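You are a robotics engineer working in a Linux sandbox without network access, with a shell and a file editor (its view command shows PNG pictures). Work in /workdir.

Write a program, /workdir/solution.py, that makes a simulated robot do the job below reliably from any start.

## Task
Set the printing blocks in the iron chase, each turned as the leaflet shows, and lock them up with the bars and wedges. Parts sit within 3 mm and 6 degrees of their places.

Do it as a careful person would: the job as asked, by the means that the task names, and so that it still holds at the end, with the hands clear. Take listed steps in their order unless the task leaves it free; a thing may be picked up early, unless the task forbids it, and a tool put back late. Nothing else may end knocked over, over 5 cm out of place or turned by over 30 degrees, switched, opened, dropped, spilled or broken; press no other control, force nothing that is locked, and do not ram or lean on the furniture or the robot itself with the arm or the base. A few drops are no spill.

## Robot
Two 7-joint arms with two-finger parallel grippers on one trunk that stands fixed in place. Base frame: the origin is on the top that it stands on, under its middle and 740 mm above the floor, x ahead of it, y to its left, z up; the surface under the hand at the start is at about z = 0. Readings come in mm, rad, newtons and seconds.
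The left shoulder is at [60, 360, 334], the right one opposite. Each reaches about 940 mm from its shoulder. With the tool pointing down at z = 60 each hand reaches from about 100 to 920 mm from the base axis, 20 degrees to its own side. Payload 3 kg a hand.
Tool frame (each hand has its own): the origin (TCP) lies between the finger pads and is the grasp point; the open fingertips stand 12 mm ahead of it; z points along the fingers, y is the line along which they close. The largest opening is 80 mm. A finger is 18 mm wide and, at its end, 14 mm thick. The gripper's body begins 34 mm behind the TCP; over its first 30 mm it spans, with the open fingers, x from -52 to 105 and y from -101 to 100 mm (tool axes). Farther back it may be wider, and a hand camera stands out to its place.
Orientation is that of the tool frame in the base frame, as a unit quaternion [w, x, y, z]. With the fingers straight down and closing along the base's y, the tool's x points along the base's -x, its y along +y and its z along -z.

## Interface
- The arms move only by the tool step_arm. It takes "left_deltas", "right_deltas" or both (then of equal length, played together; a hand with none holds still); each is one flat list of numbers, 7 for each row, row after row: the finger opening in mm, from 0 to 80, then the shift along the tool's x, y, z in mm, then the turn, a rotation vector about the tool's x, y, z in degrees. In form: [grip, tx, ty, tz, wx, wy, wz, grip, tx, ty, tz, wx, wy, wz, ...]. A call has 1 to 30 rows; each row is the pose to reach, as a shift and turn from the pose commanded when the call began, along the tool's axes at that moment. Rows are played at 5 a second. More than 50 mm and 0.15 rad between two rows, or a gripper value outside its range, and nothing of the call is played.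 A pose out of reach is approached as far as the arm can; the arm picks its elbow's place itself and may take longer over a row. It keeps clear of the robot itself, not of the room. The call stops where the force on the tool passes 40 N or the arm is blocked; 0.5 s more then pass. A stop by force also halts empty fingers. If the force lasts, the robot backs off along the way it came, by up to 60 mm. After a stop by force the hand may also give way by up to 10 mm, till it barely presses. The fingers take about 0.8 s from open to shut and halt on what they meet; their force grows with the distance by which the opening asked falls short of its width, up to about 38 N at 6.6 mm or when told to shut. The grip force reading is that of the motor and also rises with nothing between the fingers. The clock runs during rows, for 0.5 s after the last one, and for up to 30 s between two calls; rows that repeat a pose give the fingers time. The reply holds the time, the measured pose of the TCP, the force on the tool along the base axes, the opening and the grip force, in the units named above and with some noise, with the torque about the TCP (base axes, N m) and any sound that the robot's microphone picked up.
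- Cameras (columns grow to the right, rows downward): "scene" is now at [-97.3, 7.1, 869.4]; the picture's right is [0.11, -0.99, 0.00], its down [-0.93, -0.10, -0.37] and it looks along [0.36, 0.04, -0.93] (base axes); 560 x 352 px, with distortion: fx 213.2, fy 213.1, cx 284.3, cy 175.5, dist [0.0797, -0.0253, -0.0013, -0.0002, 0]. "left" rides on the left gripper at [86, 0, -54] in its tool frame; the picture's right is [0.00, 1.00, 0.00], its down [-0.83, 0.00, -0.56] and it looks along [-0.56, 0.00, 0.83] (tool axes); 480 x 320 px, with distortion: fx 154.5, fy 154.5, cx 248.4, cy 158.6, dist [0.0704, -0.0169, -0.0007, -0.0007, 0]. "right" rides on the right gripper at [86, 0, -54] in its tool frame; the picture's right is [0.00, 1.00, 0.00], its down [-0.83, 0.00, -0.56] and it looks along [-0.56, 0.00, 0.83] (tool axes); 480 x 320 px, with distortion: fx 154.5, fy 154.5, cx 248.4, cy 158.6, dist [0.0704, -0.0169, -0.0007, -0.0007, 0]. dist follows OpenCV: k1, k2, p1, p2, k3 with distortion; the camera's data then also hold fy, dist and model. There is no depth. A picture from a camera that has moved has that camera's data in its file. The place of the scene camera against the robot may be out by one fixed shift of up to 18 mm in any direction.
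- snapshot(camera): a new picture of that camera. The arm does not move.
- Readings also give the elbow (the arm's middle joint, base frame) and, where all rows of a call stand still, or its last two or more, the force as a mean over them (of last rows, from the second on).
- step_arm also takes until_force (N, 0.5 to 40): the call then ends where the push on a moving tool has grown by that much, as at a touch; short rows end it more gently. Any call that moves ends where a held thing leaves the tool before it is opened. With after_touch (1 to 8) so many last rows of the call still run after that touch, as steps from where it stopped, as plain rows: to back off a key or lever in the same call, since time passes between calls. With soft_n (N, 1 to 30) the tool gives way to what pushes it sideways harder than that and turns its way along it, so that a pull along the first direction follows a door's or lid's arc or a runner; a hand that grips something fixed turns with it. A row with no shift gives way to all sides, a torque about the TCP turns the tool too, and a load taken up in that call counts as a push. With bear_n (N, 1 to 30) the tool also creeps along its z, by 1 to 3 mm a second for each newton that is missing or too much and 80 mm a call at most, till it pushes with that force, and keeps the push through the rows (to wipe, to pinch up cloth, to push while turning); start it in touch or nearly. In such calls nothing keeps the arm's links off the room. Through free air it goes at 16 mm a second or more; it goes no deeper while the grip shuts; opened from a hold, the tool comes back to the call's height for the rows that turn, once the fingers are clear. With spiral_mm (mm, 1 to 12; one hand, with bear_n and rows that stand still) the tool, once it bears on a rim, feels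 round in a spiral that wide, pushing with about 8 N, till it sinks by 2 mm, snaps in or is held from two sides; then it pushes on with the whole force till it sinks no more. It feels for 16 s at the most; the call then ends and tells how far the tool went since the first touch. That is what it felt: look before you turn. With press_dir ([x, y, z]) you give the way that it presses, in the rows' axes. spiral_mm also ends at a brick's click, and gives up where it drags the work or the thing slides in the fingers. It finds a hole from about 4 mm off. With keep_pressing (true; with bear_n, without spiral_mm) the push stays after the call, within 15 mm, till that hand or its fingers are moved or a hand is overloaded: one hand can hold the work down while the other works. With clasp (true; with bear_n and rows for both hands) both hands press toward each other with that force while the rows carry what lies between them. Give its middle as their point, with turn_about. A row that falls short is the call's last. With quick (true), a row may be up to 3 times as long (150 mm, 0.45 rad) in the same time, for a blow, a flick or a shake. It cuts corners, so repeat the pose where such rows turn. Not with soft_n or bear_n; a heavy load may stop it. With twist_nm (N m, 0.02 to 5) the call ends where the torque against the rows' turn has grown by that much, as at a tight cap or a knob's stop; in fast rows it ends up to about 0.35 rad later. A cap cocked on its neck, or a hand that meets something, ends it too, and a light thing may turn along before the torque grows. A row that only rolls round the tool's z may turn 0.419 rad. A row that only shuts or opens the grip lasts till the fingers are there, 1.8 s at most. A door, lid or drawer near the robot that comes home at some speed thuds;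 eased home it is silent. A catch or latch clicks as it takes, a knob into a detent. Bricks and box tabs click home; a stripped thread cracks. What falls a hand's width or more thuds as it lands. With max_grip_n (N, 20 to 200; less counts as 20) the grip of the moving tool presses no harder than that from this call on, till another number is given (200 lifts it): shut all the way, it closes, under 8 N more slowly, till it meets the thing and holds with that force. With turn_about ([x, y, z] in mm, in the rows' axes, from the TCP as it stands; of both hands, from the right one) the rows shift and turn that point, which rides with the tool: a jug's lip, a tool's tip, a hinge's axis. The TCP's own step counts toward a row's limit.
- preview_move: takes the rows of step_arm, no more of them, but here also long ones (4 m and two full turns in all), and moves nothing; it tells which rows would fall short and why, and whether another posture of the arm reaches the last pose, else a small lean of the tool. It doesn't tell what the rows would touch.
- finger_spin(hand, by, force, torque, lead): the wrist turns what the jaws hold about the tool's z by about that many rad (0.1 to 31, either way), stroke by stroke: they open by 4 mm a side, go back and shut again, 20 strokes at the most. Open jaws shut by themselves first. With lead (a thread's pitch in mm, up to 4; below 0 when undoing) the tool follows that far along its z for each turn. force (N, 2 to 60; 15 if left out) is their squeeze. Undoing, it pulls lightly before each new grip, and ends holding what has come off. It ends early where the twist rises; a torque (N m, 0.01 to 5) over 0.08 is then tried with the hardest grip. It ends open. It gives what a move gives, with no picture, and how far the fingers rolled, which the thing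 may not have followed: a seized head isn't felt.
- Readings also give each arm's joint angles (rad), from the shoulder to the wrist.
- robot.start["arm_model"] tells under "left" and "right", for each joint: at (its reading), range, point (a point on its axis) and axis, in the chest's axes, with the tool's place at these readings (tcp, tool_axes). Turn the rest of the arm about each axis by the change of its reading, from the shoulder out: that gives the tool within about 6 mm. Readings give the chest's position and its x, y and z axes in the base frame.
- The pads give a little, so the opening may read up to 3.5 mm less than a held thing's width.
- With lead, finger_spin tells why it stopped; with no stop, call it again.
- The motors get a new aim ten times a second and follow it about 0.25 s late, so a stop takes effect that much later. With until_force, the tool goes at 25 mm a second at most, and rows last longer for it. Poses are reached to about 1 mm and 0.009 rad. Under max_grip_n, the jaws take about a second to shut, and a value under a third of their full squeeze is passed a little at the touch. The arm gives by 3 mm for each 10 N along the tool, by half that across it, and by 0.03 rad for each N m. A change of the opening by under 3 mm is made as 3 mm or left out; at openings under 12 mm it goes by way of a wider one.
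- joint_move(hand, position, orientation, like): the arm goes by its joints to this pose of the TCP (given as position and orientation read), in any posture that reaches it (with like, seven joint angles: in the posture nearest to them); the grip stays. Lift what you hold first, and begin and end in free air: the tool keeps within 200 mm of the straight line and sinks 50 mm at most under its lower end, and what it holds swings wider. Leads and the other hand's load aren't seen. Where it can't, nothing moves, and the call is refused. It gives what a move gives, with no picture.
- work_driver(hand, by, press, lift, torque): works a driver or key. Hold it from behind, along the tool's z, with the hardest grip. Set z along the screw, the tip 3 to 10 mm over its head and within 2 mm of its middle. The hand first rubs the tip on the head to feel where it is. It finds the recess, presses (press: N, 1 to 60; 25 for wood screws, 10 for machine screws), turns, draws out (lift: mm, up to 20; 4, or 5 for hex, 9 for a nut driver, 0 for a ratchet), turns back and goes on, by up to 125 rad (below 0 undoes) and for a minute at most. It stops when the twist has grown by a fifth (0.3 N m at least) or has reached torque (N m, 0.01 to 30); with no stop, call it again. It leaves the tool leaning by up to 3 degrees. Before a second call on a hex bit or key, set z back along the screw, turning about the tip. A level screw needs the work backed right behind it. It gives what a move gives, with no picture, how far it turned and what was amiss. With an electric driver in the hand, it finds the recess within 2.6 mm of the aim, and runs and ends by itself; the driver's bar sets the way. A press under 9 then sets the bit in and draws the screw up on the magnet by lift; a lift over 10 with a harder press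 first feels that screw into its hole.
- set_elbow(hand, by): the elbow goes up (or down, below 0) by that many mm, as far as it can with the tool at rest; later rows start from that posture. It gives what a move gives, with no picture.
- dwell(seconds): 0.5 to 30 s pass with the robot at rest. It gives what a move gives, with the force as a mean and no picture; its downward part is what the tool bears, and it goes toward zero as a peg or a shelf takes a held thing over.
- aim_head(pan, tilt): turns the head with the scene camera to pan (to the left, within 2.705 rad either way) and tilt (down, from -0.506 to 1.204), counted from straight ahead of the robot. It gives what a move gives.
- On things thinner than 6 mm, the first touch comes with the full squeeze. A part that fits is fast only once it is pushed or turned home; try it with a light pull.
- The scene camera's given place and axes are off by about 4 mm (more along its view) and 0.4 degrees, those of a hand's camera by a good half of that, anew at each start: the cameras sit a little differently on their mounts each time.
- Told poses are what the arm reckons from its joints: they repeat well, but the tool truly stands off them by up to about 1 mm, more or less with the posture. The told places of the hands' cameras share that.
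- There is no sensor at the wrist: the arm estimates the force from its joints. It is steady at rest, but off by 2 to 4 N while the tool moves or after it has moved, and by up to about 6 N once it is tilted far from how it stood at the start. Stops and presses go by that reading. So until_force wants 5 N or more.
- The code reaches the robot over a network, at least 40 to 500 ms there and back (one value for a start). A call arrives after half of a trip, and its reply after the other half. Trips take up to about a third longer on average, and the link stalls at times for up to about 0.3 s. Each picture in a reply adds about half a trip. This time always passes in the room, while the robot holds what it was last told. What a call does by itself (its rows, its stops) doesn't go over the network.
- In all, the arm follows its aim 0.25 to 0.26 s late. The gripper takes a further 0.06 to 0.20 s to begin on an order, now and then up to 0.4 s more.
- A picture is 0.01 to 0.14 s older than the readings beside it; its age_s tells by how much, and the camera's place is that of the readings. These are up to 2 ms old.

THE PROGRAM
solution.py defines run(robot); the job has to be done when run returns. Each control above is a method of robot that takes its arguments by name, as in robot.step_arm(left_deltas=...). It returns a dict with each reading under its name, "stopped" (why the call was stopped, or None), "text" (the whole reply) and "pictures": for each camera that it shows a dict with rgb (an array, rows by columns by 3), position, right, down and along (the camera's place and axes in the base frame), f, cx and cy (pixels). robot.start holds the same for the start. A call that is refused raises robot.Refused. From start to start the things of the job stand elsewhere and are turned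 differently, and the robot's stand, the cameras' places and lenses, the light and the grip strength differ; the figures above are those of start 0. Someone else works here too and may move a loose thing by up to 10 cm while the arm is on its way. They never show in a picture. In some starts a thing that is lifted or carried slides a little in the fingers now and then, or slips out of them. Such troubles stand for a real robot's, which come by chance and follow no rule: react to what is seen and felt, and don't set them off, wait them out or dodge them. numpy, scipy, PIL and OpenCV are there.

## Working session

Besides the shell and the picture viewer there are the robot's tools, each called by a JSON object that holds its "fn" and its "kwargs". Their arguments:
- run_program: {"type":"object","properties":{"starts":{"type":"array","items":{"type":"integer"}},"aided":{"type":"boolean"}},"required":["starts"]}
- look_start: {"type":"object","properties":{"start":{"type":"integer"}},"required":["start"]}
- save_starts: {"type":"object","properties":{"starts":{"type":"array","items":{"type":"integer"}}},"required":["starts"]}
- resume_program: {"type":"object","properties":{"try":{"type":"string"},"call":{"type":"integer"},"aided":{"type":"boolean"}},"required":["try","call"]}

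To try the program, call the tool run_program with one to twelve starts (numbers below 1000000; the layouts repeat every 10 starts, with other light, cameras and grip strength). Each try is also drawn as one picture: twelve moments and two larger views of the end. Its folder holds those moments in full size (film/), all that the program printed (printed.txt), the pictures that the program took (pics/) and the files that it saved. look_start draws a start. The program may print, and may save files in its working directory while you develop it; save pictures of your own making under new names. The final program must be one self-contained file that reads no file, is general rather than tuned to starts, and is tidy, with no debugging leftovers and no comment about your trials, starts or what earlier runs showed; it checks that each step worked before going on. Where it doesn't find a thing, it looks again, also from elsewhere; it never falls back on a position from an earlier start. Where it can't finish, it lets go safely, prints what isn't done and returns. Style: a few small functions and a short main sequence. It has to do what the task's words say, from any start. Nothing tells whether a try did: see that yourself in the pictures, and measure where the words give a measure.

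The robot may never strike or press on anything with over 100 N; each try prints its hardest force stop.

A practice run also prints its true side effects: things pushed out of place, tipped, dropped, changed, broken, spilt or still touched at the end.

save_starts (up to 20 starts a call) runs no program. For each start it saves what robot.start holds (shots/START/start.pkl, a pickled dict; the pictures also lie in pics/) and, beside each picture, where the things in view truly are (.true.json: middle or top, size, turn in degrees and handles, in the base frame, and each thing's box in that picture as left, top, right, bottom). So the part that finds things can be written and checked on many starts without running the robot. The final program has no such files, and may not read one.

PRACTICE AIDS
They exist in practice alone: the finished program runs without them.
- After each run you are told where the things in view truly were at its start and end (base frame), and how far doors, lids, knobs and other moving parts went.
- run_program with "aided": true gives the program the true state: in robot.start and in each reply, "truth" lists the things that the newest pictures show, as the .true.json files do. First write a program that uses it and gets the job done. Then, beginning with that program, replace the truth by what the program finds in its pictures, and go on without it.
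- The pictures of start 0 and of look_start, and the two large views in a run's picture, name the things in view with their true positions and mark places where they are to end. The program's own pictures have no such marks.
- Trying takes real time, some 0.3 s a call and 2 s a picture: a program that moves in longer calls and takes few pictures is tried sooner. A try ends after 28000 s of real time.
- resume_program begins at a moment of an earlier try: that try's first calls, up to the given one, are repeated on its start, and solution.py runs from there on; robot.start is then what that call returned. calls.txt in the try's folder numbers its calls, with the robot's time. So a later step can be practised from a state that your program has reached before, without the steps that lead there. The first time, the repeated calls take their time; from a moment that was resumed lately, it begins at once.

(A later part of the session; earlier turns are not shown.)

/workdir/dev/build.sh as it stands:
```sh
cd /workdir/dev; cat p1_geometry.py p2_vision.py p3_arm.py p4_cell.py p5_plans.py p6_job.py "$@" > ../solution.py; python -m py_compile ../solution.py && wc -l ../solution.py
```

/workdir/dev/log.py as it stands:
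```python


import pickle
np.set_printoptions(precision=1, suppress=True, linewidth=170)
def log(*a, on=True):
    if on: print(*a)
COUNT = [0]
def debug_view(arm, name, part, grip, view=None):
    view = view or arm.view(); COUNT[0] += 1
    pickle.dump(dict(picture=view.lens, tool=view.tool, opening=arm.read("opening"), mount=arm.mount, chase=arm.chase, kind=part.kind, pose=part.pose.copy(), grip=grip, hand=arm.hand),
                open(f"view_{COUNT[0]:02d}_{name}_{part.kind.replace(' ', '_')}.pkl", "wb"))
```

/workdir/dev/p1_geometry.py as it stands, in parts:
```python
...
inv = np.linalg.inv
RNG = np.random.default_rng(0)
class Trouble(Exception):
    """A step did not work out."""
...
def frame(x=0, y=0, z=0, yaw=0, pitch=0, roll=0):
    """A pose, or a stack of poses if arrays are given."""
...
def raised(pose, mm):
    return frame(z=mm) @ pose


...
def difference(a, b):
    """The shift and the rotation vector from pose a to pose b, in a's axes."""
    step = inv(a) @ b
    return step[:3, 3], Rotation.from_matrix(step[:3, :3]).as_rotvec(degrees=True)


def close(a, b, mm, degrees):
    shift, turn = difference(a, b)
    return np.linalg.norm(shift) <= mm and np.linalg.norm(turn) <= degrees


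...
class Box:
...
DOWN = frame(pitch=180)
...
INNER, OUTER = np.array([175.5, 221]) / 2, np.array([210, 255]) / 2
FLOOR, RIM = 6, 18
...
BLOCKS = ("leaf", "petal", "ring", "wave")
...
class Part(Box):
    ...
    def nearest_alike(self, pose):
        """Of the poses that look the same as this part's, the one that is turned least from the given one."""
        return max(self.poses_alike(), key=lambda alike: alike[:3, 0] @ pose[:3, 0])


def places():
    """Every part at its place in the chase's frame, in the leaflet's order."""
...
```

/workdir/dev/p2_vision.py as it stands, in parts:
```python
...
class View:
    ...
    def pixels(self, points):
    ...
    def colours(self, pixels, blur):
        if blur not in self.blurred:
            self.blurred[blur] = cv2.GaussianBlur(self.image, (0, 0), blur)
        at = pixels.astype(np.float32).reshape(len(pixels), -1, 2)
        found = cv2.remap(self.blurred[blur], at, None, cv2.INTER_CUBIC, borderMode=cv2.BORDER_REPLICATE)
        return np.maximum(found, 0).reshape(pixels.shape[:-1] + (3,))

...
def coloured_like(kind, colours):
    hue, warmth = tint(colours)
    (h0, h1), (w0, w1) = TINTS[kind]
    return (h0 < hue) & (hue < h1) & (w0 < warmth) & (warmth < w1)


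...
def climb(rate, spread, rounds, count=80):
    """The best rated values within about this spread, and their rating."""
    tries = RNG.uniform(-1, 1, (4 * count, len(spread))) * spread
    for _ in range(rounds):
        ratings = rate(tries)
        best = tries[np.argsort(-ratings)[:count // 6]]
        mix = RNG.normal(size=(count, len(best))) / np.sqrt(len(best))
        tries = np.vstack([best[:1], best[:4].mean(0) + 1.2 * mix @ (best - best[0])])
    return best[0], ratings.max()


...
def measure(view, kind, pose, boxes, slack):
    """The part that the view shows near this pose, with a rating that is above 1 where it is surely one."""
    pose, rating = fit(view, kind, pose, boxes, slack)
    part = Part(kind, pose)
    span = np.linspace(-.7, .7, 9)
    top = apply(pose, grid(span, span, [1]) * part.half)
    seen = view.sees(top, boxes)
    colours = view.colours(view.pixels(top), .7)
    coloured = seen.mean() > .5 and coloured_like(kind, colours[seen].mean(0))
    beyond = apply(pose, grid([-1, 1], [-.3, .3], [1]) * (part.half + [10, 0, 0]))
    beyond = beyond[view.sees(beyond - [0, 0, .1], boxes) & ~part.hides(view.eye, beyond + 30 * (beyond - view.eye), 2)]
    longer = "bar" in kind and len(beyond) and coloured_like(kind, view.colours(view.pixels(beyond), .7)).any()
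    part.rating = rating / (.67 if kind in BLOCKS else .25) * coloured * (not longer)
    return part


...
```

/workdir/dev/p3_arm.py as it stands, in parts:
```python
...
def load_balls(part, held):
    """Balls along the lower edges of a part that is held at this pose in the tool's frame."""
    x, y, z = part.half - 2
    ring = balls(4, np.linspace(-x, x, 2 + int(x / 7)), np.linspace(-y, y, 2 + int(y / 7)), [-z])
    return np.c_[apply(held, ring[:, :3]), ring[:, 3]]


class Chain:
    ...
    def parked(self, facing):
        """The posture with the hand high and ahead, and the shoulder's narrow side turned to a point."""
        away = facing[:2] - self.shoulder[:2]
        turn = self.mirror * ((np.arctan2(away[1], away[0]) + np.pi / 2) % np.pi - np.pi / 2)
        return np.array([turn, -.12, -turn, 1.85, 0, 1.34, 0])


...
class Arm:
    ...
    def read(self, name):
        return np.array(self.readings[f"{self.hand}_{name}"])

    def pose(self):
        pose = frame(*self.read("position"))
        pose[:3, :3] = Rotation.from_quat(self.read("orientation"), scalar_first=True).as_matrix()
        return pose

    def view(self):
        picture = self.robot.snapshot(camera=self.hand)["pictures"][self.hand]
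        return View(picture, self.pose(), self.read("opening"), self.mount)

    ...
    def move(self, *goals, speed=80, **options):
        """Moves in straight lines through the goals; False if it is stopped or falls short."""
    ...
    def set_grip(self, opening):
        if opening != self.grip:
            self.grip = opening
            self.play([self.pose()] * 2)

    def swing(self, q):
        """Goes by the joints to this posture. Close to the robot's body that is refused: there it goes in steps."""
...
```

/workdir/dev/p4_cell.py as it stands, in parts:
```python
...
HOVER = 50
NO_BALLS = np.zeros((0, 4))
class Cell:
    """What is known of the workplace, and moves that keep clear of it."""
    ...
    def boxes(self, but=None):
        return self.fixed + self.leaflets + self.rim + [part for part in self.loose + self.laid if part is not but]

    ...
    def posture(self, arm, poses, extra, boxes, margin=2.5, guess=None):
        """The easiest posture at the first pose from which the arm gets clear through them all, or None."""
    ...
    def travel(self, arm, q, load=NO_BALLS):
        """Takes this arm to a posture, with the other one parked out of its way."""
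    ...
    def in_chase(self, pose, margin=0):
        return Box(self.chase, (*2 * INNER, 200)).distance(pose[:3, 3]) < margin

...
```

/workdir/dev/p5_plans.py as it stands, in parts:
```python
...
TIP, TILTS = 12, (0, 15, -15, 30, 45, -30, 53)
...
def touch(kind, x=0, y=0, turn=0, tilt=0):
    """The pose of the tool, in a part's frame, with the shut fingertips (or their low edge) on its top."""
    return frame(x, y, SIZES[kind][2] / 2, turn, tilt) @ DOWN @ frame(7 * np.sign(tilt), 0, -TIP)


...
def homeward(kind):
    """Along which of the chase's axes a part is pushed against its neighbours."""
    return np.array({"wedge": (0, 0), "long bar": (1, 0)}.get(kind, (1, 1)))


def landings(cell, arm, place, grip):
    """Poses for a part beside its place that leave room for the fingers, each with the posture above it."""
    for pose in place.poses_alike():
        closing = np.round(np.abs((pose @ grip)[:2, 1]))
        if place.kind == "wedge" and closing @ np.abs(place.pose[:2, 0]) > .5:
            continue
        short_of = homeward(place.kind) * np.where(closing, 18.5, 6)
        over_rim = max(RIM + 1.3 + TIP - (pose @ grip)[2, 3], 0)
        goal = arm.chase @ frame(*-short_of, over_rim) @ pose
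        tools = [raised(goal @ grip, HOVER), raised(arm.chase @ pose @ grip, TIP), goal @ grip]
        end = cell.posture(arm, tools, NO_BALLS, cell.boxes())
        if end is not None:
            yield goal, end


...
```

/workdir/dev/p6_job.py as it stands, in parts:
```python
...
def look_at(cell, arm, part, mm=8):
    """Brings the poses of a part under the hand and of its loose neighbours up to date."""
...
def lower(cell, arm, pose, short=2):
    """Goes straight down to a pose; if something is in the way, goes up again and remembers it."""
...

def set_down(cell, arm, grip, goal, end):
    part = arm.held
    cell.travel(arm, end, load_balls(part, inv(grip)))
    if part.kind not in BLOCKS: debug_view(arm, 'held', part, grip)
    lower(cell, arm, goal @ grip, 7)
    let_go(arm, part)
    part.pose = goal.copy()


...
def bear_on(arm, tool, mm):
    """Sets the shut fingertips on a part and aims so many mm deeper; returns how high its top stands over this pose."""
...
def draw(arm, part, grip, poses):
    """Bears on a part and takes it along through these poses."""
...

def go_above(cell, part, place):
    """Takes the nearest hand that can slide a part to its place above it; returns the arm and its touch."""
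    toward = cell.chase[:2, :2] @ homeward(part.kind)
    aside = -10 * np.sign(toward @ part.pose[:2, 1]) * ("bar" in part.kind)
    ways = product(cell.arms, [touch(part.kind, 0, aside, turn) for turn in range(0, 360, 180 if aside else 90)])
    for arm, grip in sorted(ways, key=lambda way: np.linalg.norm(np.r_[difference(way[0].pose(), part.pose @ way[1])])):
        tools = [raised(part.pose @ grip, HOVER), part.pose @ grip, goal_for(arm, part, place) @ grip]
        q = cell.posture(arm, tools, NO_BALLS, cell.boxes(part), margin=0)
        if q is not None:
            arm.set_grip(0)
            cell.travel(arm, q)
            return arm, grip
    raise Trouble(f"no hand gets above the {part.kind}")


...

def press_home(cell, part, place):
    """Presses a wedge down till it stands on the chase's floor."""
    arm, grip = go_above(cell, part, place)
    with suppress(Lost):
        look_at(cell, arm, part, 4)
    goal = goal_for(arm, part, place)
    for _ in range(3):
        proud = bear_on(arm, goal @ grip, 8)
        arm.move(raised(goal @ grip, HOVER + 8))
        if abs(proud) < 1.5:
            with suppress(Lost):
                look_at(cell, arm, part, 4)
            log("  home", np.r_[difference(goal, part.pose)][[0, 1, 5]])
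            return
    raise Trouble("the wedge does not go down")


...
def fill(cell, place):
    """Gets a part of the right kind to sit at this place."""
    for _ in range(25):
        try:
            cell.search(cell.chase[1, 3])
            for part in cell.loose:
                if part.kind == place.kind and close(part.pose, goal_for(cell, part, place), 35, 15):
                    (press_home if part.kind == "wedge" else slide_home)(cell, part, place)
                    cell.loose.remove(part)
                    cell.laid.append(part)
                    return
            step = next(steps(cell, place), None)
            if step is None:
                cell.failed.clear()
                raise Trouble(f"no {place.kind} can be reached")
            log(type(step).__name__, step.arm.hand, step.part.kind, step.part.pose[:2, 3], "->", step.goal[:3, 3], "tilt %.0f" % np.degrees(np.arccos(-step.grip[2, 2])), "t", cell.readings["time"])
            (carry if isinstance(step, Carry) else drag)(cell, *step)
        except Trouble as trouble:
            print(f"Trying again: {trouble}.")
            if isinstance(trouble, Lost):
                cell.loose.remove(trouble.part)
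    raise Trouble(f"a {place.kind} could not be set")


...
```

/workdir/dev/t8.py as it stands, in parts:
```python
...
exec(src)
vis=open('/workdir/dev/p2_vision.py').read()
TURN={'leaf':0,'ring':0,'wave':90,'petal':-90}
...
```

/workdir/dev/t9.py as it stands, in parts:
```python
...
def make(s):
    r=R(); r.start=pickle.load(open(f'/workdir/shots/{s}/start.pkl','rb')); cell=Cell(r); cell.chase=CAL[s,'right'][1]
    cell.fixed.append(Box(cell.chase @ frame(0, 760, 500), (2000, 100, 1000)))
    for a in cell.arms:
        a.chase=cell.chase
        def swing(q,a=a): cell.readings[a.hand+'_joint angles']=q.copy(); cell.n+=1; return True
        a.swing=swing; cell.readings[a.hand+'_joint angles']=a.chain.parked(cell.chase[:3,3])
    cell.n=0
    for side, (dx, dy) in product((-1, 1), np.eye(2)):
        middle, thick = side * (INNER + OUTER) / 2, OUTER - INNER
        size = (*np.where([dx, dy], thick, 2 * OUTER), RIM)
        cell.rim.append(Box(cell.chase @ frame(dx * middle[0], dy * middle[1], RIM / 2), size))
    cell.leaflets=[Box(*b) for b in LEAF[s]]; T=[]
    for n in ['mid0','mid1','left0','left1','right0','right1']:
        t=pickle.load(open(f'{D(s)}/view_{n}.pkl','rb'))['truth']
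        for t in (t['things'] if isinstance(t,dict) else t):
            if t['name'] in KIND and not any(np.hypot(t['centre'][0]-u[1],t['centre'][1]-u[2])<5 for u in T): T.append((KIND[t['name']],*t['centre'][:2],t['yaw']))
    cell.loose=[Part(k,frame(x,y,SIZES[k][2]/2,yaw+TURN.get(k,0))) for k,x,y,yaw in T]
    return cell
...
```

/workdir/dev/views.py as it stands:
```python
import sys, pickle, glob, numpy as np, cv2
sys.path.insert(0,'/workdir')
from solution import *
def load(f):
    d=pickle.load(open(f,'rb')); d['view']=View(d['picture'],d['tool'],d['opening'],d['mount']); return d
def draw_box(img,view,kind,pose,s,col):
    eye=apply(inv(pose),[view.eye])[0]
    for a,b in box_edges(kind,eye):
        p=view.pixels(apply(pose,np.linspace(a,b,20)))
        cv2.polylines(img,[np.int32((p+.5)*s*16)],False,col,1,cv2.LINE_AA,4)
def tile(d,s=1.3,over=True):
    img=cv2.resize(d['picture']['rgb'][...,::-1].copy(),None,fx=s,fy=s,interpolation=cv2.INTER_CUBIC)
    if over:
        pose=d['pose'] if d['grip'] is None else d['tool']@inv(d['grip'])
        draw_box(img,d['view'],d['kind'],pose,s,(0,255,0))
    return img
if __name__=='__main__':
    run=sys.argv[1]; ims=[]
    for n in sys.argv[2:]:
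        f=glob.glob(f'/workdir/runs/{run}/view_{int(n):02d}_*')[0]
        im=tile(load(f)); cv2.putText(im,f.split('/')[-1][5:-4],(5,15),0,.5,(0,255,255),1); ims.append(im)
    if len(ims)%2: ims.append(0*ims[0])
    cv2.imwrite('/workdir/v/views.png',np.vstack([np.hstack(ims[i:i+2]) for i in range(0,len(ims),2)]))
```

```bash
cd /workdir; ls shots | head -20 | tr '\n' ' '; cat > dev/probe3.py <<'E'

def resumed(robot, start):
    s0 = pickle.load(open(f'/workdir/shots/{start}/start.pkl', 'rb'))
    for k in s0: robot.start.setdefault(k, s0[k])
    return Cell(robot)
def truth_of(robot, hand, name):
    r = robot.snapshot(camera=hand)
    t = [t for t in r['truth'] if name in t['name']]
    return t[0] if t else None
def run(robot):
    cell = resumed(robot, 0); arm = cell.arms[0]; arm.grip = 0
    cell.leaflets = []; cell.chase = frame(306.4, 139.5)
    def where():
        t = truth_of(robot, 'left', 'short'); print('   truth', {k: t[k] for k in t if k in ('middle', 'turn_deg', 'turn', 'position', 'size')} or t)
        return t
    t = where()
    x, y = 320.8, 44.6
    for turn, aside, dy, press in ((0, -10, 12, 2.7), (0, 0, -6, 2.7), (90, -3, 16, 2.7), (90, -3, -16, 2.7), (90, -3, 16, 2), (90, -3, -16, 4), (90, -3, 20.5, 2.7)):
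        x, y = t['middle'][:2]
        part = Part('short bar', frame(x, y, 13)); grip = touch('short bar', 0, aside, turn)
        arm.move(raised(part.pose @ grip, HOVER))
        proud = bear_on(arm, part.pose @ grip, press)
        arm.move(raised(frame(0, min(dy, 65.5 - y)) @ part.pose @ grip, proud), speed=25, until_force=20)
        print(turn, aside, dy, press, 'moved', arm.pose()[:2, 3] - (part.pose @ grip)[:2, 3], arm.read('contact_force'))
        arm.move(raised(arm.pose(), HOVER + 3))
        t = where()
E
python -c "
import json;print(json.load(open('shots/0/pics/000_scene.true.json'))[:1] if isinstance(json.load(open('shots/0/pics/000_scene.true.json')),list) else str(json.load(open('shots/0/pics/000_scene.true.json')))[:600])"; sh dev/build.sh log.py probe3.py
```

```text
0 1 10 11 12 13 14 15 16 17 18 19 2 3 4 5 6 7 8 9 {'time_s': 0.0, 'things': [{'name': 'green leaf block', 'centre': [407.0, 393.0, 14.0], 'size': [45.0, 45.0, 28.0], 'yaw': -132.0, 'tilt': 0, 'foot_top_z': [0.0, 28.0], 'box': [207, 123, 222, 138]}, {'name': 'red petal block', 'centre': [497.0, -308.0, 14.0], 'size': [45.0, 45.0, 28.0], 'yaw': -100.0, 'tilt': 0, 'foot_top_z': [0.0, 28.0], 'box': [363, 122, 377, 136]}, {'name': 'red petal block', 'centre': [24.0, 199.0, 14.0], 'size': [45.0, 45.0, 28.0], 'yaw': -13.0, 'tilt': 0, 'foot_top_z': [0.0, 28.0], 'box': [233, 212, 249, 227]}, {'name': 'green leaf block', 'centre': [120.0, -73.0, 14.0],
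1217 ../solution.py
```

```bash
cd /workdir; python - <<'E'
s=open('dev/probe3.py').read()
s=s.replace("{k: t[k] for k in t if k in ('middle', 'turn_deg', 'turn', 'position', 'size')} or t","t['centre'], t['yaw'], t['tilt'], t['size']").replace("t['middle']","t['centre']")
s=s.replace("t = [t for t in r['truth'] if","T = r['truth']; T = T['things'] if isinstance(T, dict) else T\n    t = [t for t in T if")
open('dev/probe3.py','w').write(s)
E
sh dev/build.sh log.py probe3.py
```

```text
1218 ../solution.py
```

{"fn": "resume_program", "kwargs": {"try": "014_start0", "call": 398, "aided": true}}

```text
start 0: the program ran to its end; ended at 820 s after 50 calls; force stops 0; side effects: none; picture: runs/015_start0/film.png
truly, at the start (base frame, mm): green leaf block middle [407.0, 393.0, 14.0], turned -132.0 degrees; red petal block middle [497.0, -308.0, 14.0], turned -100.0 degrees; red petal block middle [24.0, 199.0, 14.0], turned -13.0 degrees; green leaf block middle [120.0, -73.0, 14.0], turned 20.0 degrees; purple ring block middle [203.0, -173.0, 14.0], turned 117.0 degrees; red petal block middle [103.0, 154.0, 14.0], turned 142.0 degrees; red petal block middle [251.0, -264.0, 14.0], turned -37.0 degrees; blue wave block middle [336.0, 561.0, 14.0], turned -88.0 degrees; blue wave block middle [453.0, -142.0, 14.0], turned 13.0 degrees; blue wave block middle [232.0, -57.0, 14.0], turned 17.0 degrees; blue wave block middle [218.0, 369.0, 14.0], turned -4.0 degrees; short locking bar middle [303.0, -157.0, 7.0], turned -133.0 degrees; long locking bar middle [355.0, 470.0, 7.0], turned 174.0 degrees; brown wedge middle [403.0, 298.0, 13.0], turned 17.0 degrees; brown wedge middle [457.0, 105.0, 13.0], turned 99.0 degrees; brown wedge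 middle [128.0, -259.0, 13.0], turned -157.0 degrees
truly, at the end (base frame, mm): green leaf block middle [371.0, 228.0, 20.0], turned -180.0 degrees; red petal block middle [371.0, 183.0, 20.0], turned -90.0 degrees; red petal block middle [326.0, 138.0, 20.0], turned 90.0 degrees; green leaf block middle [371.0, 92.0, 20.0], turned 0.0 degrees; purple ring block middle [326.0, 228.0, 20.0], turned -180.0 degrees; red petal block middle [326.0, 183.0, 20.0], turned 0.0 degrees; red petal block middle [371.0, 138.0, 20.0], turned -180.0 degrees; purple ring block middle [326.0, 92.0, 20.0], turned -90.0 degrees; blue wave block middle [281.0, 137.0, 20.0], turned -90.0 degrees; blue wave block middle [281.0, 228.0, 20.0], turned -90.0 degrees; blue wave block middle [281.0, 183.0, 20.0], turned -90.0 degrees; blue wave block middle [281.0, 92.0, 20.0], turned -90.0 degrees; short locking bar middle [321.0, 53.0, 13.0], turned -180.0 degrees; long locking bar middle [355.0, 470.0, 7.0], turned 174.0 degrees; brown wedge middle [457.0, 105.0, 13.0], turned 99.0 degrees; brown wedge middle [128.0, -259.0, 13.0], turned -157.0 degrees
   truth [321.0, 45.0, 13.0] -180.0 0 [134.0, 14.0, 14.0]
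  bear [  0.4  -0.8 -44.5   0.1   0.2 -47.5] None [ 0.1 -0.9  0.7]
0 -10 12 2.7 moved [ 0.3 -0.8] [-0.8 -0.1 -0.6]
   truth [321.0, 45.0, 13.0] -180.0 0 [134.0, 14.0, 14.0]
  bear [  0.4 -10.9 -91.6   0.2  -0.5 -47.8] None [-2.   0.6  1.5]
0 0 -6 2.7 moved [  0.6 -10.7] [-1.5  0.9  0.9]
   truth [321.0, 45.0, 13.0] -180.0 0 [134.0, 14.0, 14.0]
  bear [ 1.  -0.5 -0.3 -0.  -0.2 -0. ] None [-1.3  2.3  9. ]
90 -3 16 2.7 moved [ 0.4 14.7] [-1.  -3.8  6.9]
   truth [321.0, 50.0, 13.0] -180.0 0 [134.0, 14.0, 14.0]
  bear [-0.2  0.  -0.2 -0.   0.  -0. ] None [-0.3  1.4  9.2]
90 -3 -16 2.7 moved [ -0.1 -17.6] [-1.3 -0.9  9.2]
   truth [321.0, 47.0, 13.0] -180.0 0 [134.0, 14.0, 14.0]
  bear [ 0.   0.7 -0.2 -0.   0.  -0. ] None [-0.1  0.7  3.9]
90 -3 16 2 moved [ 0.6 14.8] [ 0.4 -4.1  8. ]
   truth [321.0, 52.0, 13.0] -180.0 0 [134.0, 14.0, 14.0]
  bear [-0.5 -0.2 -0.4 -0.   0.  -0. ] None [-1.   2.9 12.3]
90 -3 -16 4 moved [  0.2 -17.5] [-2.  -2.5 12.2]
   truth [321.0, 49.0, 13.0] -180.0 0 [134.0, 14.0, 14.0]
  bear [-0.4 -0.1 -0.2 -0.   0.  -0. ] None [0.9 0.1 9. ]
90 -3 20.5 2.7 moved [-0.5 15.1] [-0.3 -3.8  7.5]
   truth [321.0, 53.0, 13.0] -180.0 0 [134.0, 14.0, 14.0]
```

```bash
cd /workdir; python - <<'E'
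s=open('dev/probe3.py').read()
a=s.index("    for turn, aside"); 
s=s[:a]+'''    for turn, aside, dy, press, speed in ((90, -3, 16, 2.7, 80), (90, -3, -16, 2.7, 80), (90, -3, 16, 1.5, 25), (90, -3, -16, 1.5, 80), (90, -3, 16, 2.7, 10), (90, 0, -16, 1, 80), (180, 0, 10, 2.7, 25), (180, 0, -10, 2.7, 80), (180, -10, 16, 2, 80), (90, -8, 20, 2, 80)):
        x, y = t['centre'][:2]
        part = Part('short bar', frame(x, y, 13)); grip = touch('short bar', 0, aside, turn)
        arm.move(raised(part.pose @ grip, HOVER))
        proud = bear_on(arm, part.pose @ grip, press)
        dy = np.clip(dy, 38 - y, 62.5 - aside - 3 - 5 * (turn == 180) - y)
        arm.move(raised(frame(0, dy) @ part.pose @ grip, proud), speed=speed)
        print(turn, aside, dy, press, speed, 'moved', arm.pose()[:2, 3] - (part.pose @ grip)[:2, 3], arm.read('contact_force'))
        arm.move(raised(arm.pose(), HOVER + 3))
        t = where()
'''
open('dev/probe3.py','w').write(s)
E
sh dev/build.sh log.py probe3.py
```

```text
1219 ../solution.py
```

{"fn": "resume_program", "kwargs": {"try": "014_start0", "call": 398, "aided": true}}

```text
start 0: the program ran to its end; ended at 849 s after 71 calls; force stops 2, the hardest at 60 N; side effects: none; picture: runs/016_start0/film.png
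truly, at the start (base frame, mm): green leaf block middle [407.0, 393.0, 14.0], turned -132.0 degrees; red petal block middle [497.0, -308.0, 14.0], turned -100.0 degrees; red petal block middle [24.0, 199.0, 14.0], turned -13.0 degrees; green leaf block middle [120.0, -73.0, 14.0], turned 20.0 degrees; purple ring block middle [203.0, -173.0, 14.0], turned 117.0 degrees; red petal block middle [103.0, 154.0, 14.0], turned 142.0 degrees; red petal block middle [251.0, -264.0, 14.0], turned -37.0 degrees; blue wave block middle [336.0, 561.0, 14.0], turned -88.0 degrees; blue wave block middle [453.0, -142.0, 14.0], turned 13.0 degrees; blue wave block middle [232.0, -57.0, 14.0], turned 17.0 degrees; blue wave block middle [218.0, 369.0, 14.0], turned -4.0 degrees; short locking bar middle [303.0, -157.0, 7.0], turned -133.0 degrees; long locking bar middle [355.0, 470.0, 7.0], turned 174.0 degrees; brown wedge middle [403.0, 298.0, 13.0], turned 17.0 degrees; brown wedge middle [457.0, 105.0, 13.0], turned 99.0 degrees; brown wedge middle [128.0, -259.0, 13.0], turned -157.0 degrees
truly, at the end (base frame, mm): green leaf block middle [371.0, 228.0, 20.0], turned -180.0 degrees; red petal block middle [371.0, 183.0, 20.0], turned -90.0 degrees; green leaf block middle [371.0, 92.0, 20.0], turned 0.0 degrees; purple ring block middle [326.0, 228.0, 20.0], turned -180.0 degrees; red petal block middle [326.0, 183.0, 20.0], turned 0.0 degrees; red petal block middle [371.0, 138.0, 20.0], turned -180.0 degrees; purple ring block middle [326.0, 93.0, 20.0], turned -90.0 degrees; blue wave block middle [281.0, 138.0, 20.0], turned -90.0 degrees; blue wave block middle [281.0, 228.0, 20.0], turned -90.0 degrees; blue wave block middle [281.0, 183.0, 20.0], turned -90.0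 degrees; blue wave block middle [281.0, 92.0, 20.0], turned -90.0 degrees; short locking bar middle [321.0, 60.0, 13.0], turned -180.0 degrees; long locking bar middle [355.0, 470.0, 7.0], turned 174.0 degrees; brown wedge middle [457.0, 105.0, 13.0], turned 99.0 degrees; brown wedge middle [128.0, -259.0, 13.0], turned -157.0 degrees; layout card middle [605.0, -30.0, 115.0], turned -85.0 degrees
   truth [321.0, 45.0, 13.0] -180.0 0 [134.0, 14.0, 14.0]
  bear [ 0.5  0.4 -0.3 -0.   0.  -0. ] None [-3.   1.8  9.7]
90 -3 16.0 2.7 80 moved [ 0.4 14.6] [ 0.  -3.1  8. ]
   truth [321.0, 49.0, 13.0] -180.0 0 [134.0, 14.0, 14.0]
  bear [ 0.7 -0.3 -0.2  0.1  0.1 -0. ] None [-1.9  2.5 11.3]
90 -3 -11.0 2.7 80 moved [ 1.  -7.8] [-0.5 -1.4  0.5]
   truth [321.0, 48.0, 13.0] -180.0 0 [134.0, 14.0, 14.0]
  bear [-0.3 -1.2 -0.3 -0.  -0.2 -0. ] None [-3.5  0.2  8.8]
90 -3 14.5 1.5 25 moved [ 0.1 13.5] [ 0.4 -2.1  7.3]
   truth [320.0, 52.0, 13.0] -180.0 0 [134.0, 14.0, 14.0]
  bear [-0.5  0.5 -0.3 -0.3  0.   0.2] None [-2.2  0.7  7.7]
90 -3 -14.0 1.5 80 moved [ 0.3 -9.5] [ 0.3 -1.4  1.4]
   truth [321.0, 50.0, 13.0] -180.0 0 [134.0, 14.0, 14.0]
  bear [-0.6 -0.5 -0.4  0.2 -0.1  0.2] None [-0.6  1.7 11.4]
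90 -3 12.5 2.7 10 moved [ 0.3 11. ] [ 0.  -4.3  8.9]
   truth [321.0, 58.0, 13.0] -180.0 0 [134.0, 14.0, 14.0]
  bear [ 0.3 -0.4 -0.3 -0.1  0.4 -0. ] None [-0.7  1.3  4.1]
90 0 -16.0 1 80 moved [  0.1 -15.5] [-1.6  0.3  3.9]
   truth [321.0, 56.0, 13.0] -180.0 0 [134.0, 14.0, 14.0]
  bear [-1.2  0.4 -7.9  0.1  0.  -0.2] None [ 0.4 -1.   1.4]
180 0 -1.5 2.7 25 moved [ 0.2 -0.9] [-0.5 -0.2 -0.4]
   truth [321.0, 56.0, 13.0] -180.0 0 [134.0, 14.0, 14.0]
  bear [-0.1  0.4 -0.2  0.1  0.   0.1] None [-2.7  1.4 12.2]
180 0 -10.0 2.7 80 moved [ 0.1 -9.4] [-1.   1.6  8.9]
   truth [321.0, 55.0, 13.0] -180.0 0 [134.0, 14.0, 14.0]
  bear [ 0.9 -0.1 -0.2  0.3  0.  -0. ] None [-3.4 -1.7  8.3]
180 -10 9.5 2 80 moved [0.2 8.9] [-0.6 -1.7  5.9]
   truth [321.0, 57.0, 13.0] -180.0 0 [134.0, 14.0, 14.0]
  bear [-0.2  0.3 -0.2 -0.  -0.5  0.1] None [-1.5  0.7  6.1]
90 -8 10.5 2 80 moved [0.3 9.5] [-0.9 -3.6  6.6]
   truth [321.0, 60.0, 13.0] -180.0 0 [134.0, 14.0, 14.0]
```

```bash
cd /workdir; grep -h -o '"name": "[a-z ]*chase[^}]*}' shots/*/pics/*.true.json | head -3; python - <<'E'
s=open('dev/probe3.py').read()
a=s.index("    for turn, aside"); 
s=s[:a]+'''    def feel(x, y, z, turn=90):
        tool = frame(x, y, z, turn) @ DOWN @ frame(z=-TIP)
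        arm.move(raised(tool, 45)); arm.move(raised(tool, 4))
        out = []
        for d in (3, 2, 1, 0, -1, -2, -3):
            arm.move(raised(tool, d), speed=10)
            out.append((round(arm.pose()[2, 3] - TIP, 1), round(arm.read('contact_force')[2], 1)))
            if out[-1][1] > 14: break
        print(x, y, [(float(a), float(b)) for a, b in out])
        arm.move(raised(tool, 45))
    feel(260, 20, 18); feel(321, 45, 20); feel(240, 60, 6); feel(326, 92, 34); feel(300, -20, 0)
'''
open('dev/probe3.py','w').write(s)
E
sh dev/build.sh log.py probe3.py
```

```text
1220 ../solution.py
```

{"fn": "resume_program", "kwargs": {"try": "014_start0", "call": 398, "aided": true}}

```text
start 0: the program ran to its end; ended at 810 s after 49 calls; force stops 0; side effects: none; picture: runs/017_start0/film.png
truly, at the start (base frame, mm): green leaf block middle [407.0, 393.0, 14.0], turned -132.0 degrees; red petal block middle [497.0, -308.0, 14.0], turned -100.0 degrees; red petal block middle [24.0, 199.0, 14.0], turned -13.0 degrees; green leaf block middle [120.0, -73.0, 14.0], turned 20.0 degrees; purple ring block middle [203.0, -173.0, 14.0], turned 117.0 degrees; red petal block middle [103.0, 154.0, 14.0], turned 142.0 degrees; red petal block middle [251.0, -264.0, 14.0], turned -37.0 degrees; blue wave block middle [336.0, 561.0, 14.0], turned -88.0 degrees; blue wave block middle [453.0, -142.0, 14.0], turned 13.0 degrees; blue wave block middle [232.0, -57.0, 14.0], turned 17.0 degrees; blue wave block middle [218.0, 369.0, 14.0], turned -4.0 degrees; short locking bar middle [303.0, -157.0, 7.0], turned -133.0 degrees; long locking bar middle [355.0, 470.0, 7.0], turned 174.0 degrees; brown wedge middle [403.0, 298.0, 13.0],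 turned 17.0 degrees; brown wedge middle [457.0, 105.0, 13.0], turned 99.0 degrees; brown wedge middle [128.0, -259.0, 13.0], turned -157.0 degrees
truly, at the end (base frame, mm): green leaf block middle [371.0, 228.0, 20.0], turned -180.0 degrees; red petal block middle [371.0, 183.0, 20.0], turned -90.0 degrees; red petal block middle [326.0, 138.0, 20.0], turned 90.0 degrees; green leaf block middle [371.0, 92.0, 20.0], turned 0.0 degrees; purple ring block middle [326.0, 228.0, 20.0], turned -180.0 degrees; red petal block middle [326.0, 183.0, 20.0], turned 0.0 degrees; red petal block middle [371.0, 138.0, 20.0], turned -180.0 degrees; purple ring block middle [326.0, 93.0, 20.0], turned -90.0 degrees; blue wave block middle [281.0, 138.0, 20.0], turned -90.0 degrees; blue wave block middle [281.0, 228.0, 20.0], turned -90.0 degrees; blue wave block middle [281.0, 183.0, 20.0], turned -90.0 degrees; blue wave block middle [281.0, 93.0, 20.0], turned -90.0 degrees; short locking bar middle [321.0, 45.0, 13.0], turned -180.0 degrees; long locking bar middle [355.0, 470.0, 7.0], turned 174.0 degrees; brown wedge middle [403.0, 298.0, 13.0], turned 17.0 degrees; brown wedge middle [457.0, 105.0, 13.0], turned 99.0 degrees
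   truth [321.0, 45.0, 13.0] -180.0 0 [134.0, 14.0, 14.0]
260 20 [(21.9, 1.2), (19.8, -1.0), (18.6, -0.4), (18.9, 0.1), (18.5, 6.1), (18.5, 11.7), (18.5, 23.4)]
321 45 [(23.5, 1.8), (22.1, 0.0), (21.3, 1.0), (20.3, 1.7), (20.3, 6.7), (20.3, 12.7), (20.2, 22.1)]
240 60 [(9.0, 0.5), (7.7, 0.6), (8.1, 0.5), (6.3, 3.3), (6.3, 7.8), (6.3, 19.3)]
326 92 [(37.7, 0.5), (35.6, -0.2), (34.7, 0.5), (34.4, 0.5), (34.3, 8.6), (34.3, 15.4)]
300 -20 [(3.4, -0.3), (2.2, -0.5), (1.3, 1.1), (0.5, 3.3), (0.4, 7.9), (0.4, 13.3), (0.4, 25.4)]
```

```bash
cd /workdir; python - <<'E'
import re
def sub(f,a,b):
    s=open(f).read(); assert s.count(a)==1,(f,a,s.count(a)); open(f,'w').write(s.replace(a,b))
f='dev/p2_vision.py'
sub(f,"""        tries = np.vstack([best[:1], best[:4].mean(0) + 1.2 * mix @ (best - best[0])])
""","""        tries = np.vstack([best[:1], best[:4].mean(0) + 1.2 * mix @ (best - best[0])]).clip(-limit, limit)
""")
sub(f,"""    tries = RNG.uniform(-1, 1, (4 * count, len(spread))) * spread
""","""    tries, limit = RNG.uniform(-1, 1, (4 * count, len(spread))) * spread, 1.5 * np.array(spread)
""")
sub(f,"""    longer = "bar" in kind and len(beyond) and coloured_like(kind, view.colours(view.pixels(beyond), .7)).any()
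""","""    longer = False
    if coloured and "bar" in kind and len(beyond):
        further = view.colours(view.pixels(beyond), .7)
        longer = (coloured_like(kind, further) & (further[:, 0] > .65 * colours[seen][:, 0].mean())).any()
""")
f='dev/p5_plans.py'
sub(f,"""        short_of = homeward(place.kind) * np.where(closing, 18.5, 6)
""","""        short_of = homeward(place.kind) * np.where(closing, 18.5, 6 if place.kind in BLOCKS else 3)
""")
f='dev/p6_job.py'
sub(f,"""def set_down(cell, arm, grip, goal, end):
    part = arm.held
    cell.travel(arm, end, load_balls(part, inv(grip)))
    if part.kind not in BLOCKS: debug_view(arm, 'held', part, grip)
""",'''def thread_in(cell, arm, grip, goal):
    """Dips one end of the long bar into the chase and feels for the wall; returns the pose midway between the walls."""
    dipped = goal @ frame(-4, 0, 5, pitch=4)
    lower(cell, arm, dipped @ grip, 5)
    arm.move(goal @ frame(5, 0, 5, pitch=4) @ grip, speed=5, until_force=7)
    along = (inv(goal) @ arm.pose() @ inv(grip))[0, 3]
    log("  wall at", along, str(arm.readings["stopped"])[:16], arm.read("contact_force"))
    return goal @ frame(along - 1.3)


def set_down(cell, arm, grip, goal, end):
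    part = arm.held
    cell.travel(arm, end, load_balls(part, inv(grip)))
    if part.kind not in BLOCKS: debug_view(arm, 'held', part, grip)
    if part.kind == "long bar" and cell.in_chase(goal):
        goal = thread_in(cell, arm, grip, goal)
''')
s=open(f).read()
a=s.index("def go_above"); b=s.index("def press_home")
s=s[:a]+'''def slide_touches(place):
    """Where the shut fingertips work on a part at this place: on its top, or behind a bar with the camera outside."""
    if "bar" not in place.kind:
        return [place.pose @ touch(place.kind, turn=turn) for turn in (0, 90, 180, 270)]
    across = place.pose[:3, 1] * np.sign(place.pose[:2, 1].sum())
    return [frame(*place.pose[:2, 3] - 16 * across[:2], RIM, 90 * across[1]) @ DOWN @ frame(z=-TIP)]


def go_above(cell, part, place):
    """Takes the nearest hand that can slide a part to its place above it; returns the arm and its touch."""
    alike = place.nearest_alike(inv(cell.chase) @ part.pose)
    ways = product(cell.arms, [inv(alike) @ tool for tool in slide_touches(place)])
    for arm, grip in sorted(ways, key=lambda way: np.linalg.norm(np.r_[difference(way[0].pose(), part.pose @ way[1])])):
        tools = [raised(part.pose @ grip, HOVER), part.pose @ grip, goal_for(arm, part, place) @ grip]
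        q = cell.posture(arm, tools, NO_BALLS, cell.boxes(part), margin=0)
        if q is not None:
            arm.set_grip(0)
            cell.travel(arm, q)
            return arm, grip
    raise Trouble(f"no hand gets above the {part.kind}")


def goal_for(arm, part, place):
    return Part(place.kind, arm.chase @ place.pose).nearest_alike(part.pose)


def shove(arm, part, grip, goal):
    """Sets the shut fingertips on the rim behind a bar and pushes it along to the goal."""
    proud = bear_on(arm, part.pose @ grip @ frame(3.5), 2.5)
    arm.move(goal @ grip @ frame(-1.5, 0, 2.5), speed=15, until_force=20)
    log("  shove", np.r_[difference(goal @ grip, arm.pose())], str(arm.readings["stopped"])[:16], arm.read("contact_force"))
    part.pose = goal @ frame(*difference(goal @ grip, arm.pose())[0][0] * grip[:2, 0])
    arm.move(arm.pose() @ frame(2), raised(arm.pose() @ frame(2), HOVER + 3))
    return proud


def slide_home(cell, part, place):
    """Slides a part that lies beside its place till it is seen to sit there."""
    part.pose[2, 3] = place.pose[2, 3]
    arm, grip = go_above(cell, part, place)
    goal, toward = goal_for(arm, part, place), arm.chase[:2, :2] @ homeward(part.kind)
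    look_at(cell, arm, part)
    for tolerance in (1.5, 2, 2.5, 3):
        log("  off", np.r_[difference(goal, part.pose)][[0, 1, 5]])
        if part.kind in BLOCKS:
            proud = draw(arm, part, grip, [frame(*toward * mm) @ goal for mm in (-1, 2.2)])
        else:
            proud = shove(arm, part, grip, goal)
        look_at(cell, arm, part)
        lengthwise = frame(difference(goal, part.pose)[0][0] * ("bar" in part.kind))
        if proud < 2 and close(part.pose, goal @ lengthwise, tolerance, 2.5):
            log("  home", np.r_[difference(goal, part.pose)][[0, 1, 5]])
            return
    raise Trouble(f"the {part.kind} does not go home")


'''+s[b:]
open(f,'w').write(s)
E
cat >> dev/log.py <<'E'

import copy, glob
_fill = fill
def fill(cell, place):
    state = {k: v for k, v in vars(cell).items() if k not in ('robot', 'arms', 'readings', 'failed')}
    state['armstate'] = [(a.grip, a.mount, a.chase) for a in cell.arms]
    def plain(o):
        if isinstance(o, Part): return ('Part', o.kind, o.pose, o.rating)
        if isinstance(o, Box): return ('Box', o.pose, o.half * 2)
        return [plain(x) for x in o] if isinstance(o, list) else o
    pickle.dump(({k: plain(v) for k, v in state.items()}, {k: v for k, v in cell.readings.items() if k not in ('pictures', 'truth')}), open('state_%07.1f_%02d.pkl' % (cell.readings['time'], len(cell.laid)), 'wb'))
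    return _fill(cell, place)
E
cat > dev/resume0.py <<'E'

def run(robot):
    s0 = pickle.load(open(f'/workdir/shots/0/start.pkl', 'rb'))
    for k in s0: robot.start.setdefault(k, s0[k])
    cell = Cell(robot)
    for arm, n in zip(cell.arms, ('03_look_short_bar', '13_look_long_bar')):
        d = pickle.load(open(f'/workdir/runs/014_start0/view_{n}.pkl', 'rb')); arm.mount, arm.chase = d['mount'], d['chase']; cell.chase = arm.chase; arm.grip = None
    cell.arms[0].grip = 0; cell.arms[1].grip = 0
    cell.fixed.append(Box(cell.chase @ frame(0, 760, 500), (2000, 100, 1000)))
    for side, (dx, dy) in product((-1, 1), np.eye(2)):
        middle, thick = side * (INNER + OUTER) / 2, OUTER - INNER
        size = (*np.where([dx, dy], thick, 2 * OUTER), RIM)
        cell.rim.append(Box(cell.chase @ frame(dx * middle[0], dy * middle[1], RIM / 2), size))
    cell.leaflets = [Box(frame(700, 0, 135), (280, 1600, 270))]
    cell.laid = [Part(p.kind, cell.chase @ p.pose) for p in places()[:12]]
    cell.loose = [Part('short bar', frame(320.8, 44.6, 13)), Part('long bar', frame(355, 470, 7, 174 - 90)), Part('wedge', frame(403, 298, 12.5, 17)), Part('wedge', frame(457, 105, 12.5, 99)), Part('wedge', frame(128, -259, 12.5, -157))]
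    cell.loose[1].pose = pickle.load(open(f'/workdir/runs/014_start0/view_09_look_long_bar.pkl', 'rb'))['pose']
    for p in cell.loose: p.rating = 2
    try:
        for place in places()[12:]: fill(cell, place)
    except Trouble as t: print('Not done', t)
    for arm in cell.arms: cell.swing(arm, arm.chain.parked(cell.chase[:3, 3]))
E
sed -i 's/for _ in range(25):/for _ in range(8):/' dev/p6_job.py; sh dev/build.sh log.py resume0.py
```

```text
1260 ../solution.py
```

{"fn": "resume_program", "kwargs": {"try": "014_start0", "call": 398}}

```text
start 0: the program ran to its end; ended at 906 s after 83 calls; force stops 0; side effects: none; picture: runs/018_start0/film.png
truly, at the start (base frame, mm): green leaf block middle [407.0, 393.0, 14.0], turned -132.0 degrees; red petal block middle [497.0, -308.0, 14.0], turned -100.0 degrees; red petal block middle [24.0, 199.0, 14.0], turned -13.0 degrees; green leaf block middle [120.0, -73.0, 14.0], turned 20.0 degrees; purple ring block middle [203.0, -173.0, 14.0], turned 117.0 degrees; red petal block middle [103.0, 154.0, 14.0], turned 142.0 degrees; red petal block middle [251.0, -264.0, 14.0], turned -37.0 degrees; blue wave block middle [336.0, 561.0, 14.0], turned -88.0 degrees; blue wave block middle [453.0, -142.0, 14.0], turned 13.0 degrees; blue wave block middle [232.0, -57.0, 14.0], turned 17.0 degrees; blue wave block middle [218.0, 369.0, 14.0], turned -4.0 degrees; short locking bar middle [303.0, -157.0, 7.0], turned -133.0 degrees; long locking bar middle [355.0, 470.0, 7.0], turned 174.0 degrees; brown wedge middle [403.0, 298.0, 13.0], turned 17.0 degrees; brown wedge middle [457.0, 105.0, 13.0], turned 99.0 degrees; brown wedge middle [128.0, -259.0, 13.0], turned -157.0 degrees
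truly, at the end (base frame, mm): green leaf block middle [371.0, 228.0, 20.0], turned -180.0 degrees; red petal block middle [371.0, 183.0, 20.0], turned -90.0 degrees; red petal block middle [326.0, 138.0, 20.0], turned 90.0 degrees; green leaf block middle [371.0, 93.0, 20.0], turned 0.0 degrees; purple ring block middle [326.0, 228.0, 20.0], turned -180.0 degrees; red petal block middle [326.0, 183.0, 20.0], turned 0.0 degrees; red petal block middle [371.0, 138.0, 20.0], turned -180.0 degrees; purple ring block middle [326.0, 93.0, 20.0], turned -90.0 degrees; blue wave block middle [281.0, 138.0, 20.0], turned -90.0 degrees; blue wave block middle [281.0, 228.0, 20.0], turned -90.0 degrees; blue wave block middle [281.0, 183.0, 20.0], turned -90.0 degrees; blue wave block middle [281.0, 93.0, 20.0], turned -90.0 degrees; short locking bar middle [322.0, 63.0, 13.0], turned -180.0 degrees; long locking bar middle [235.0, 140.0, 13.0], turned -91.0 degrees; brown wedge middle [403.0, 298.0, 13.0], turned 17.0 degrees; brown wedge middle [457.0, 105.0, 13.0], turned 99.0 degrees
  look short bar [0.4 0.  0.3] rating 2.49
  off [ -5.6 -18.5   0.3]
  bear [-0.4 -0.3 -0.5  0.2  0.1  0.2] None [-1.8  1.  10.6]
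  shove [ 0.  -0.   5.6  0.  -0.2 -0.1] None [-2.2 -4.9 -0.6]
  look short bar [-4.2 -0.3  0.2] rating 1.86
  home [-4.2 -0.3  0.2]
Carry left long bar [355.3 469.8] -> [375.  348.9   7. ] tilt 0 t 761.5
  look long bar [-1.3 -0.3 -0.1] rating 2.59
  lower [-0.   0.3 -0.  -0.  -0.3  0.3] None
  grip 13.0 38.0
  lower [ 0.2  0.3 -0.3  0.   0.   0.1] None
Carry right long bar [375.  348.9] -> [234.3 138.8  19.3] tilt 0 t 789.0
  look long bar [0.5 0.8 0.1] rating 2.39
  lower [-0.6  0.1 -0.3 -0.2  0.1 -0.2] None
  grip 13.0 37.7
Trying again: a long bar slipped out of the fingers.
Carry right long bar [367.1 348.7] -> [234.3 138.8  19.3] tilt 0 t 815.4
  look long bar [-0.6  1.1  0. ] rating 2.27
  lower [ 0.3  0.1 -0.5 -0.2 -0.2 -0.2] None
  grip 13.0 38.0
  lower [-0.2 -0.4 -0.1 -0.1 -0.1  0.1] None
  wall at 0.38365098837554257 stopped in row 9 [-1.9  0.9  0.5]
  lower [-0.1  0.1 -0.9 -0.3 -0.3  0. ] None
  look long bar [ 0.4  1.4 -0.5] rating 0.00
Trying again: a long bar is not where it was.
  look long bar [-1.9 -2.8  0.8] rating 0.00
Trying again: a long bar is not where it was.
  look long bar [-1.8 -2.6  0.4] rating 0.00
Trying again: a long bar is not where it was.
  look long bar [-1.5 -3.2  0.4] rating 0.00
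Trying again: a long bar is not where it was.
  look long bar [-1.1 -3.   0.6] rating 0.00
Trying again: a long bar is not where it was.
Not done a long bar could not be set
```

```bash
cd /workdir; ls runs/018_start0 | grep view | tr '\n' ' '; python dev/views.py 018_start0 1 2 8 9 
```

```text
view_01_look_short_bar.pkl view_02_look_short_bar.pkl view_03_look_long_bar.pkl view_04_held_long_bar.pkl view_05_look_long_bar.pkl view_06_look_long_bar.pkl view_07_held_long_bar.pkl view_08_look_long_bar.pkl view_09_look_long_bar.pkl view_10_look_long_bar.pkl view_11_look_long_bar.pkl view_12_look_long_bar.pkl 
```

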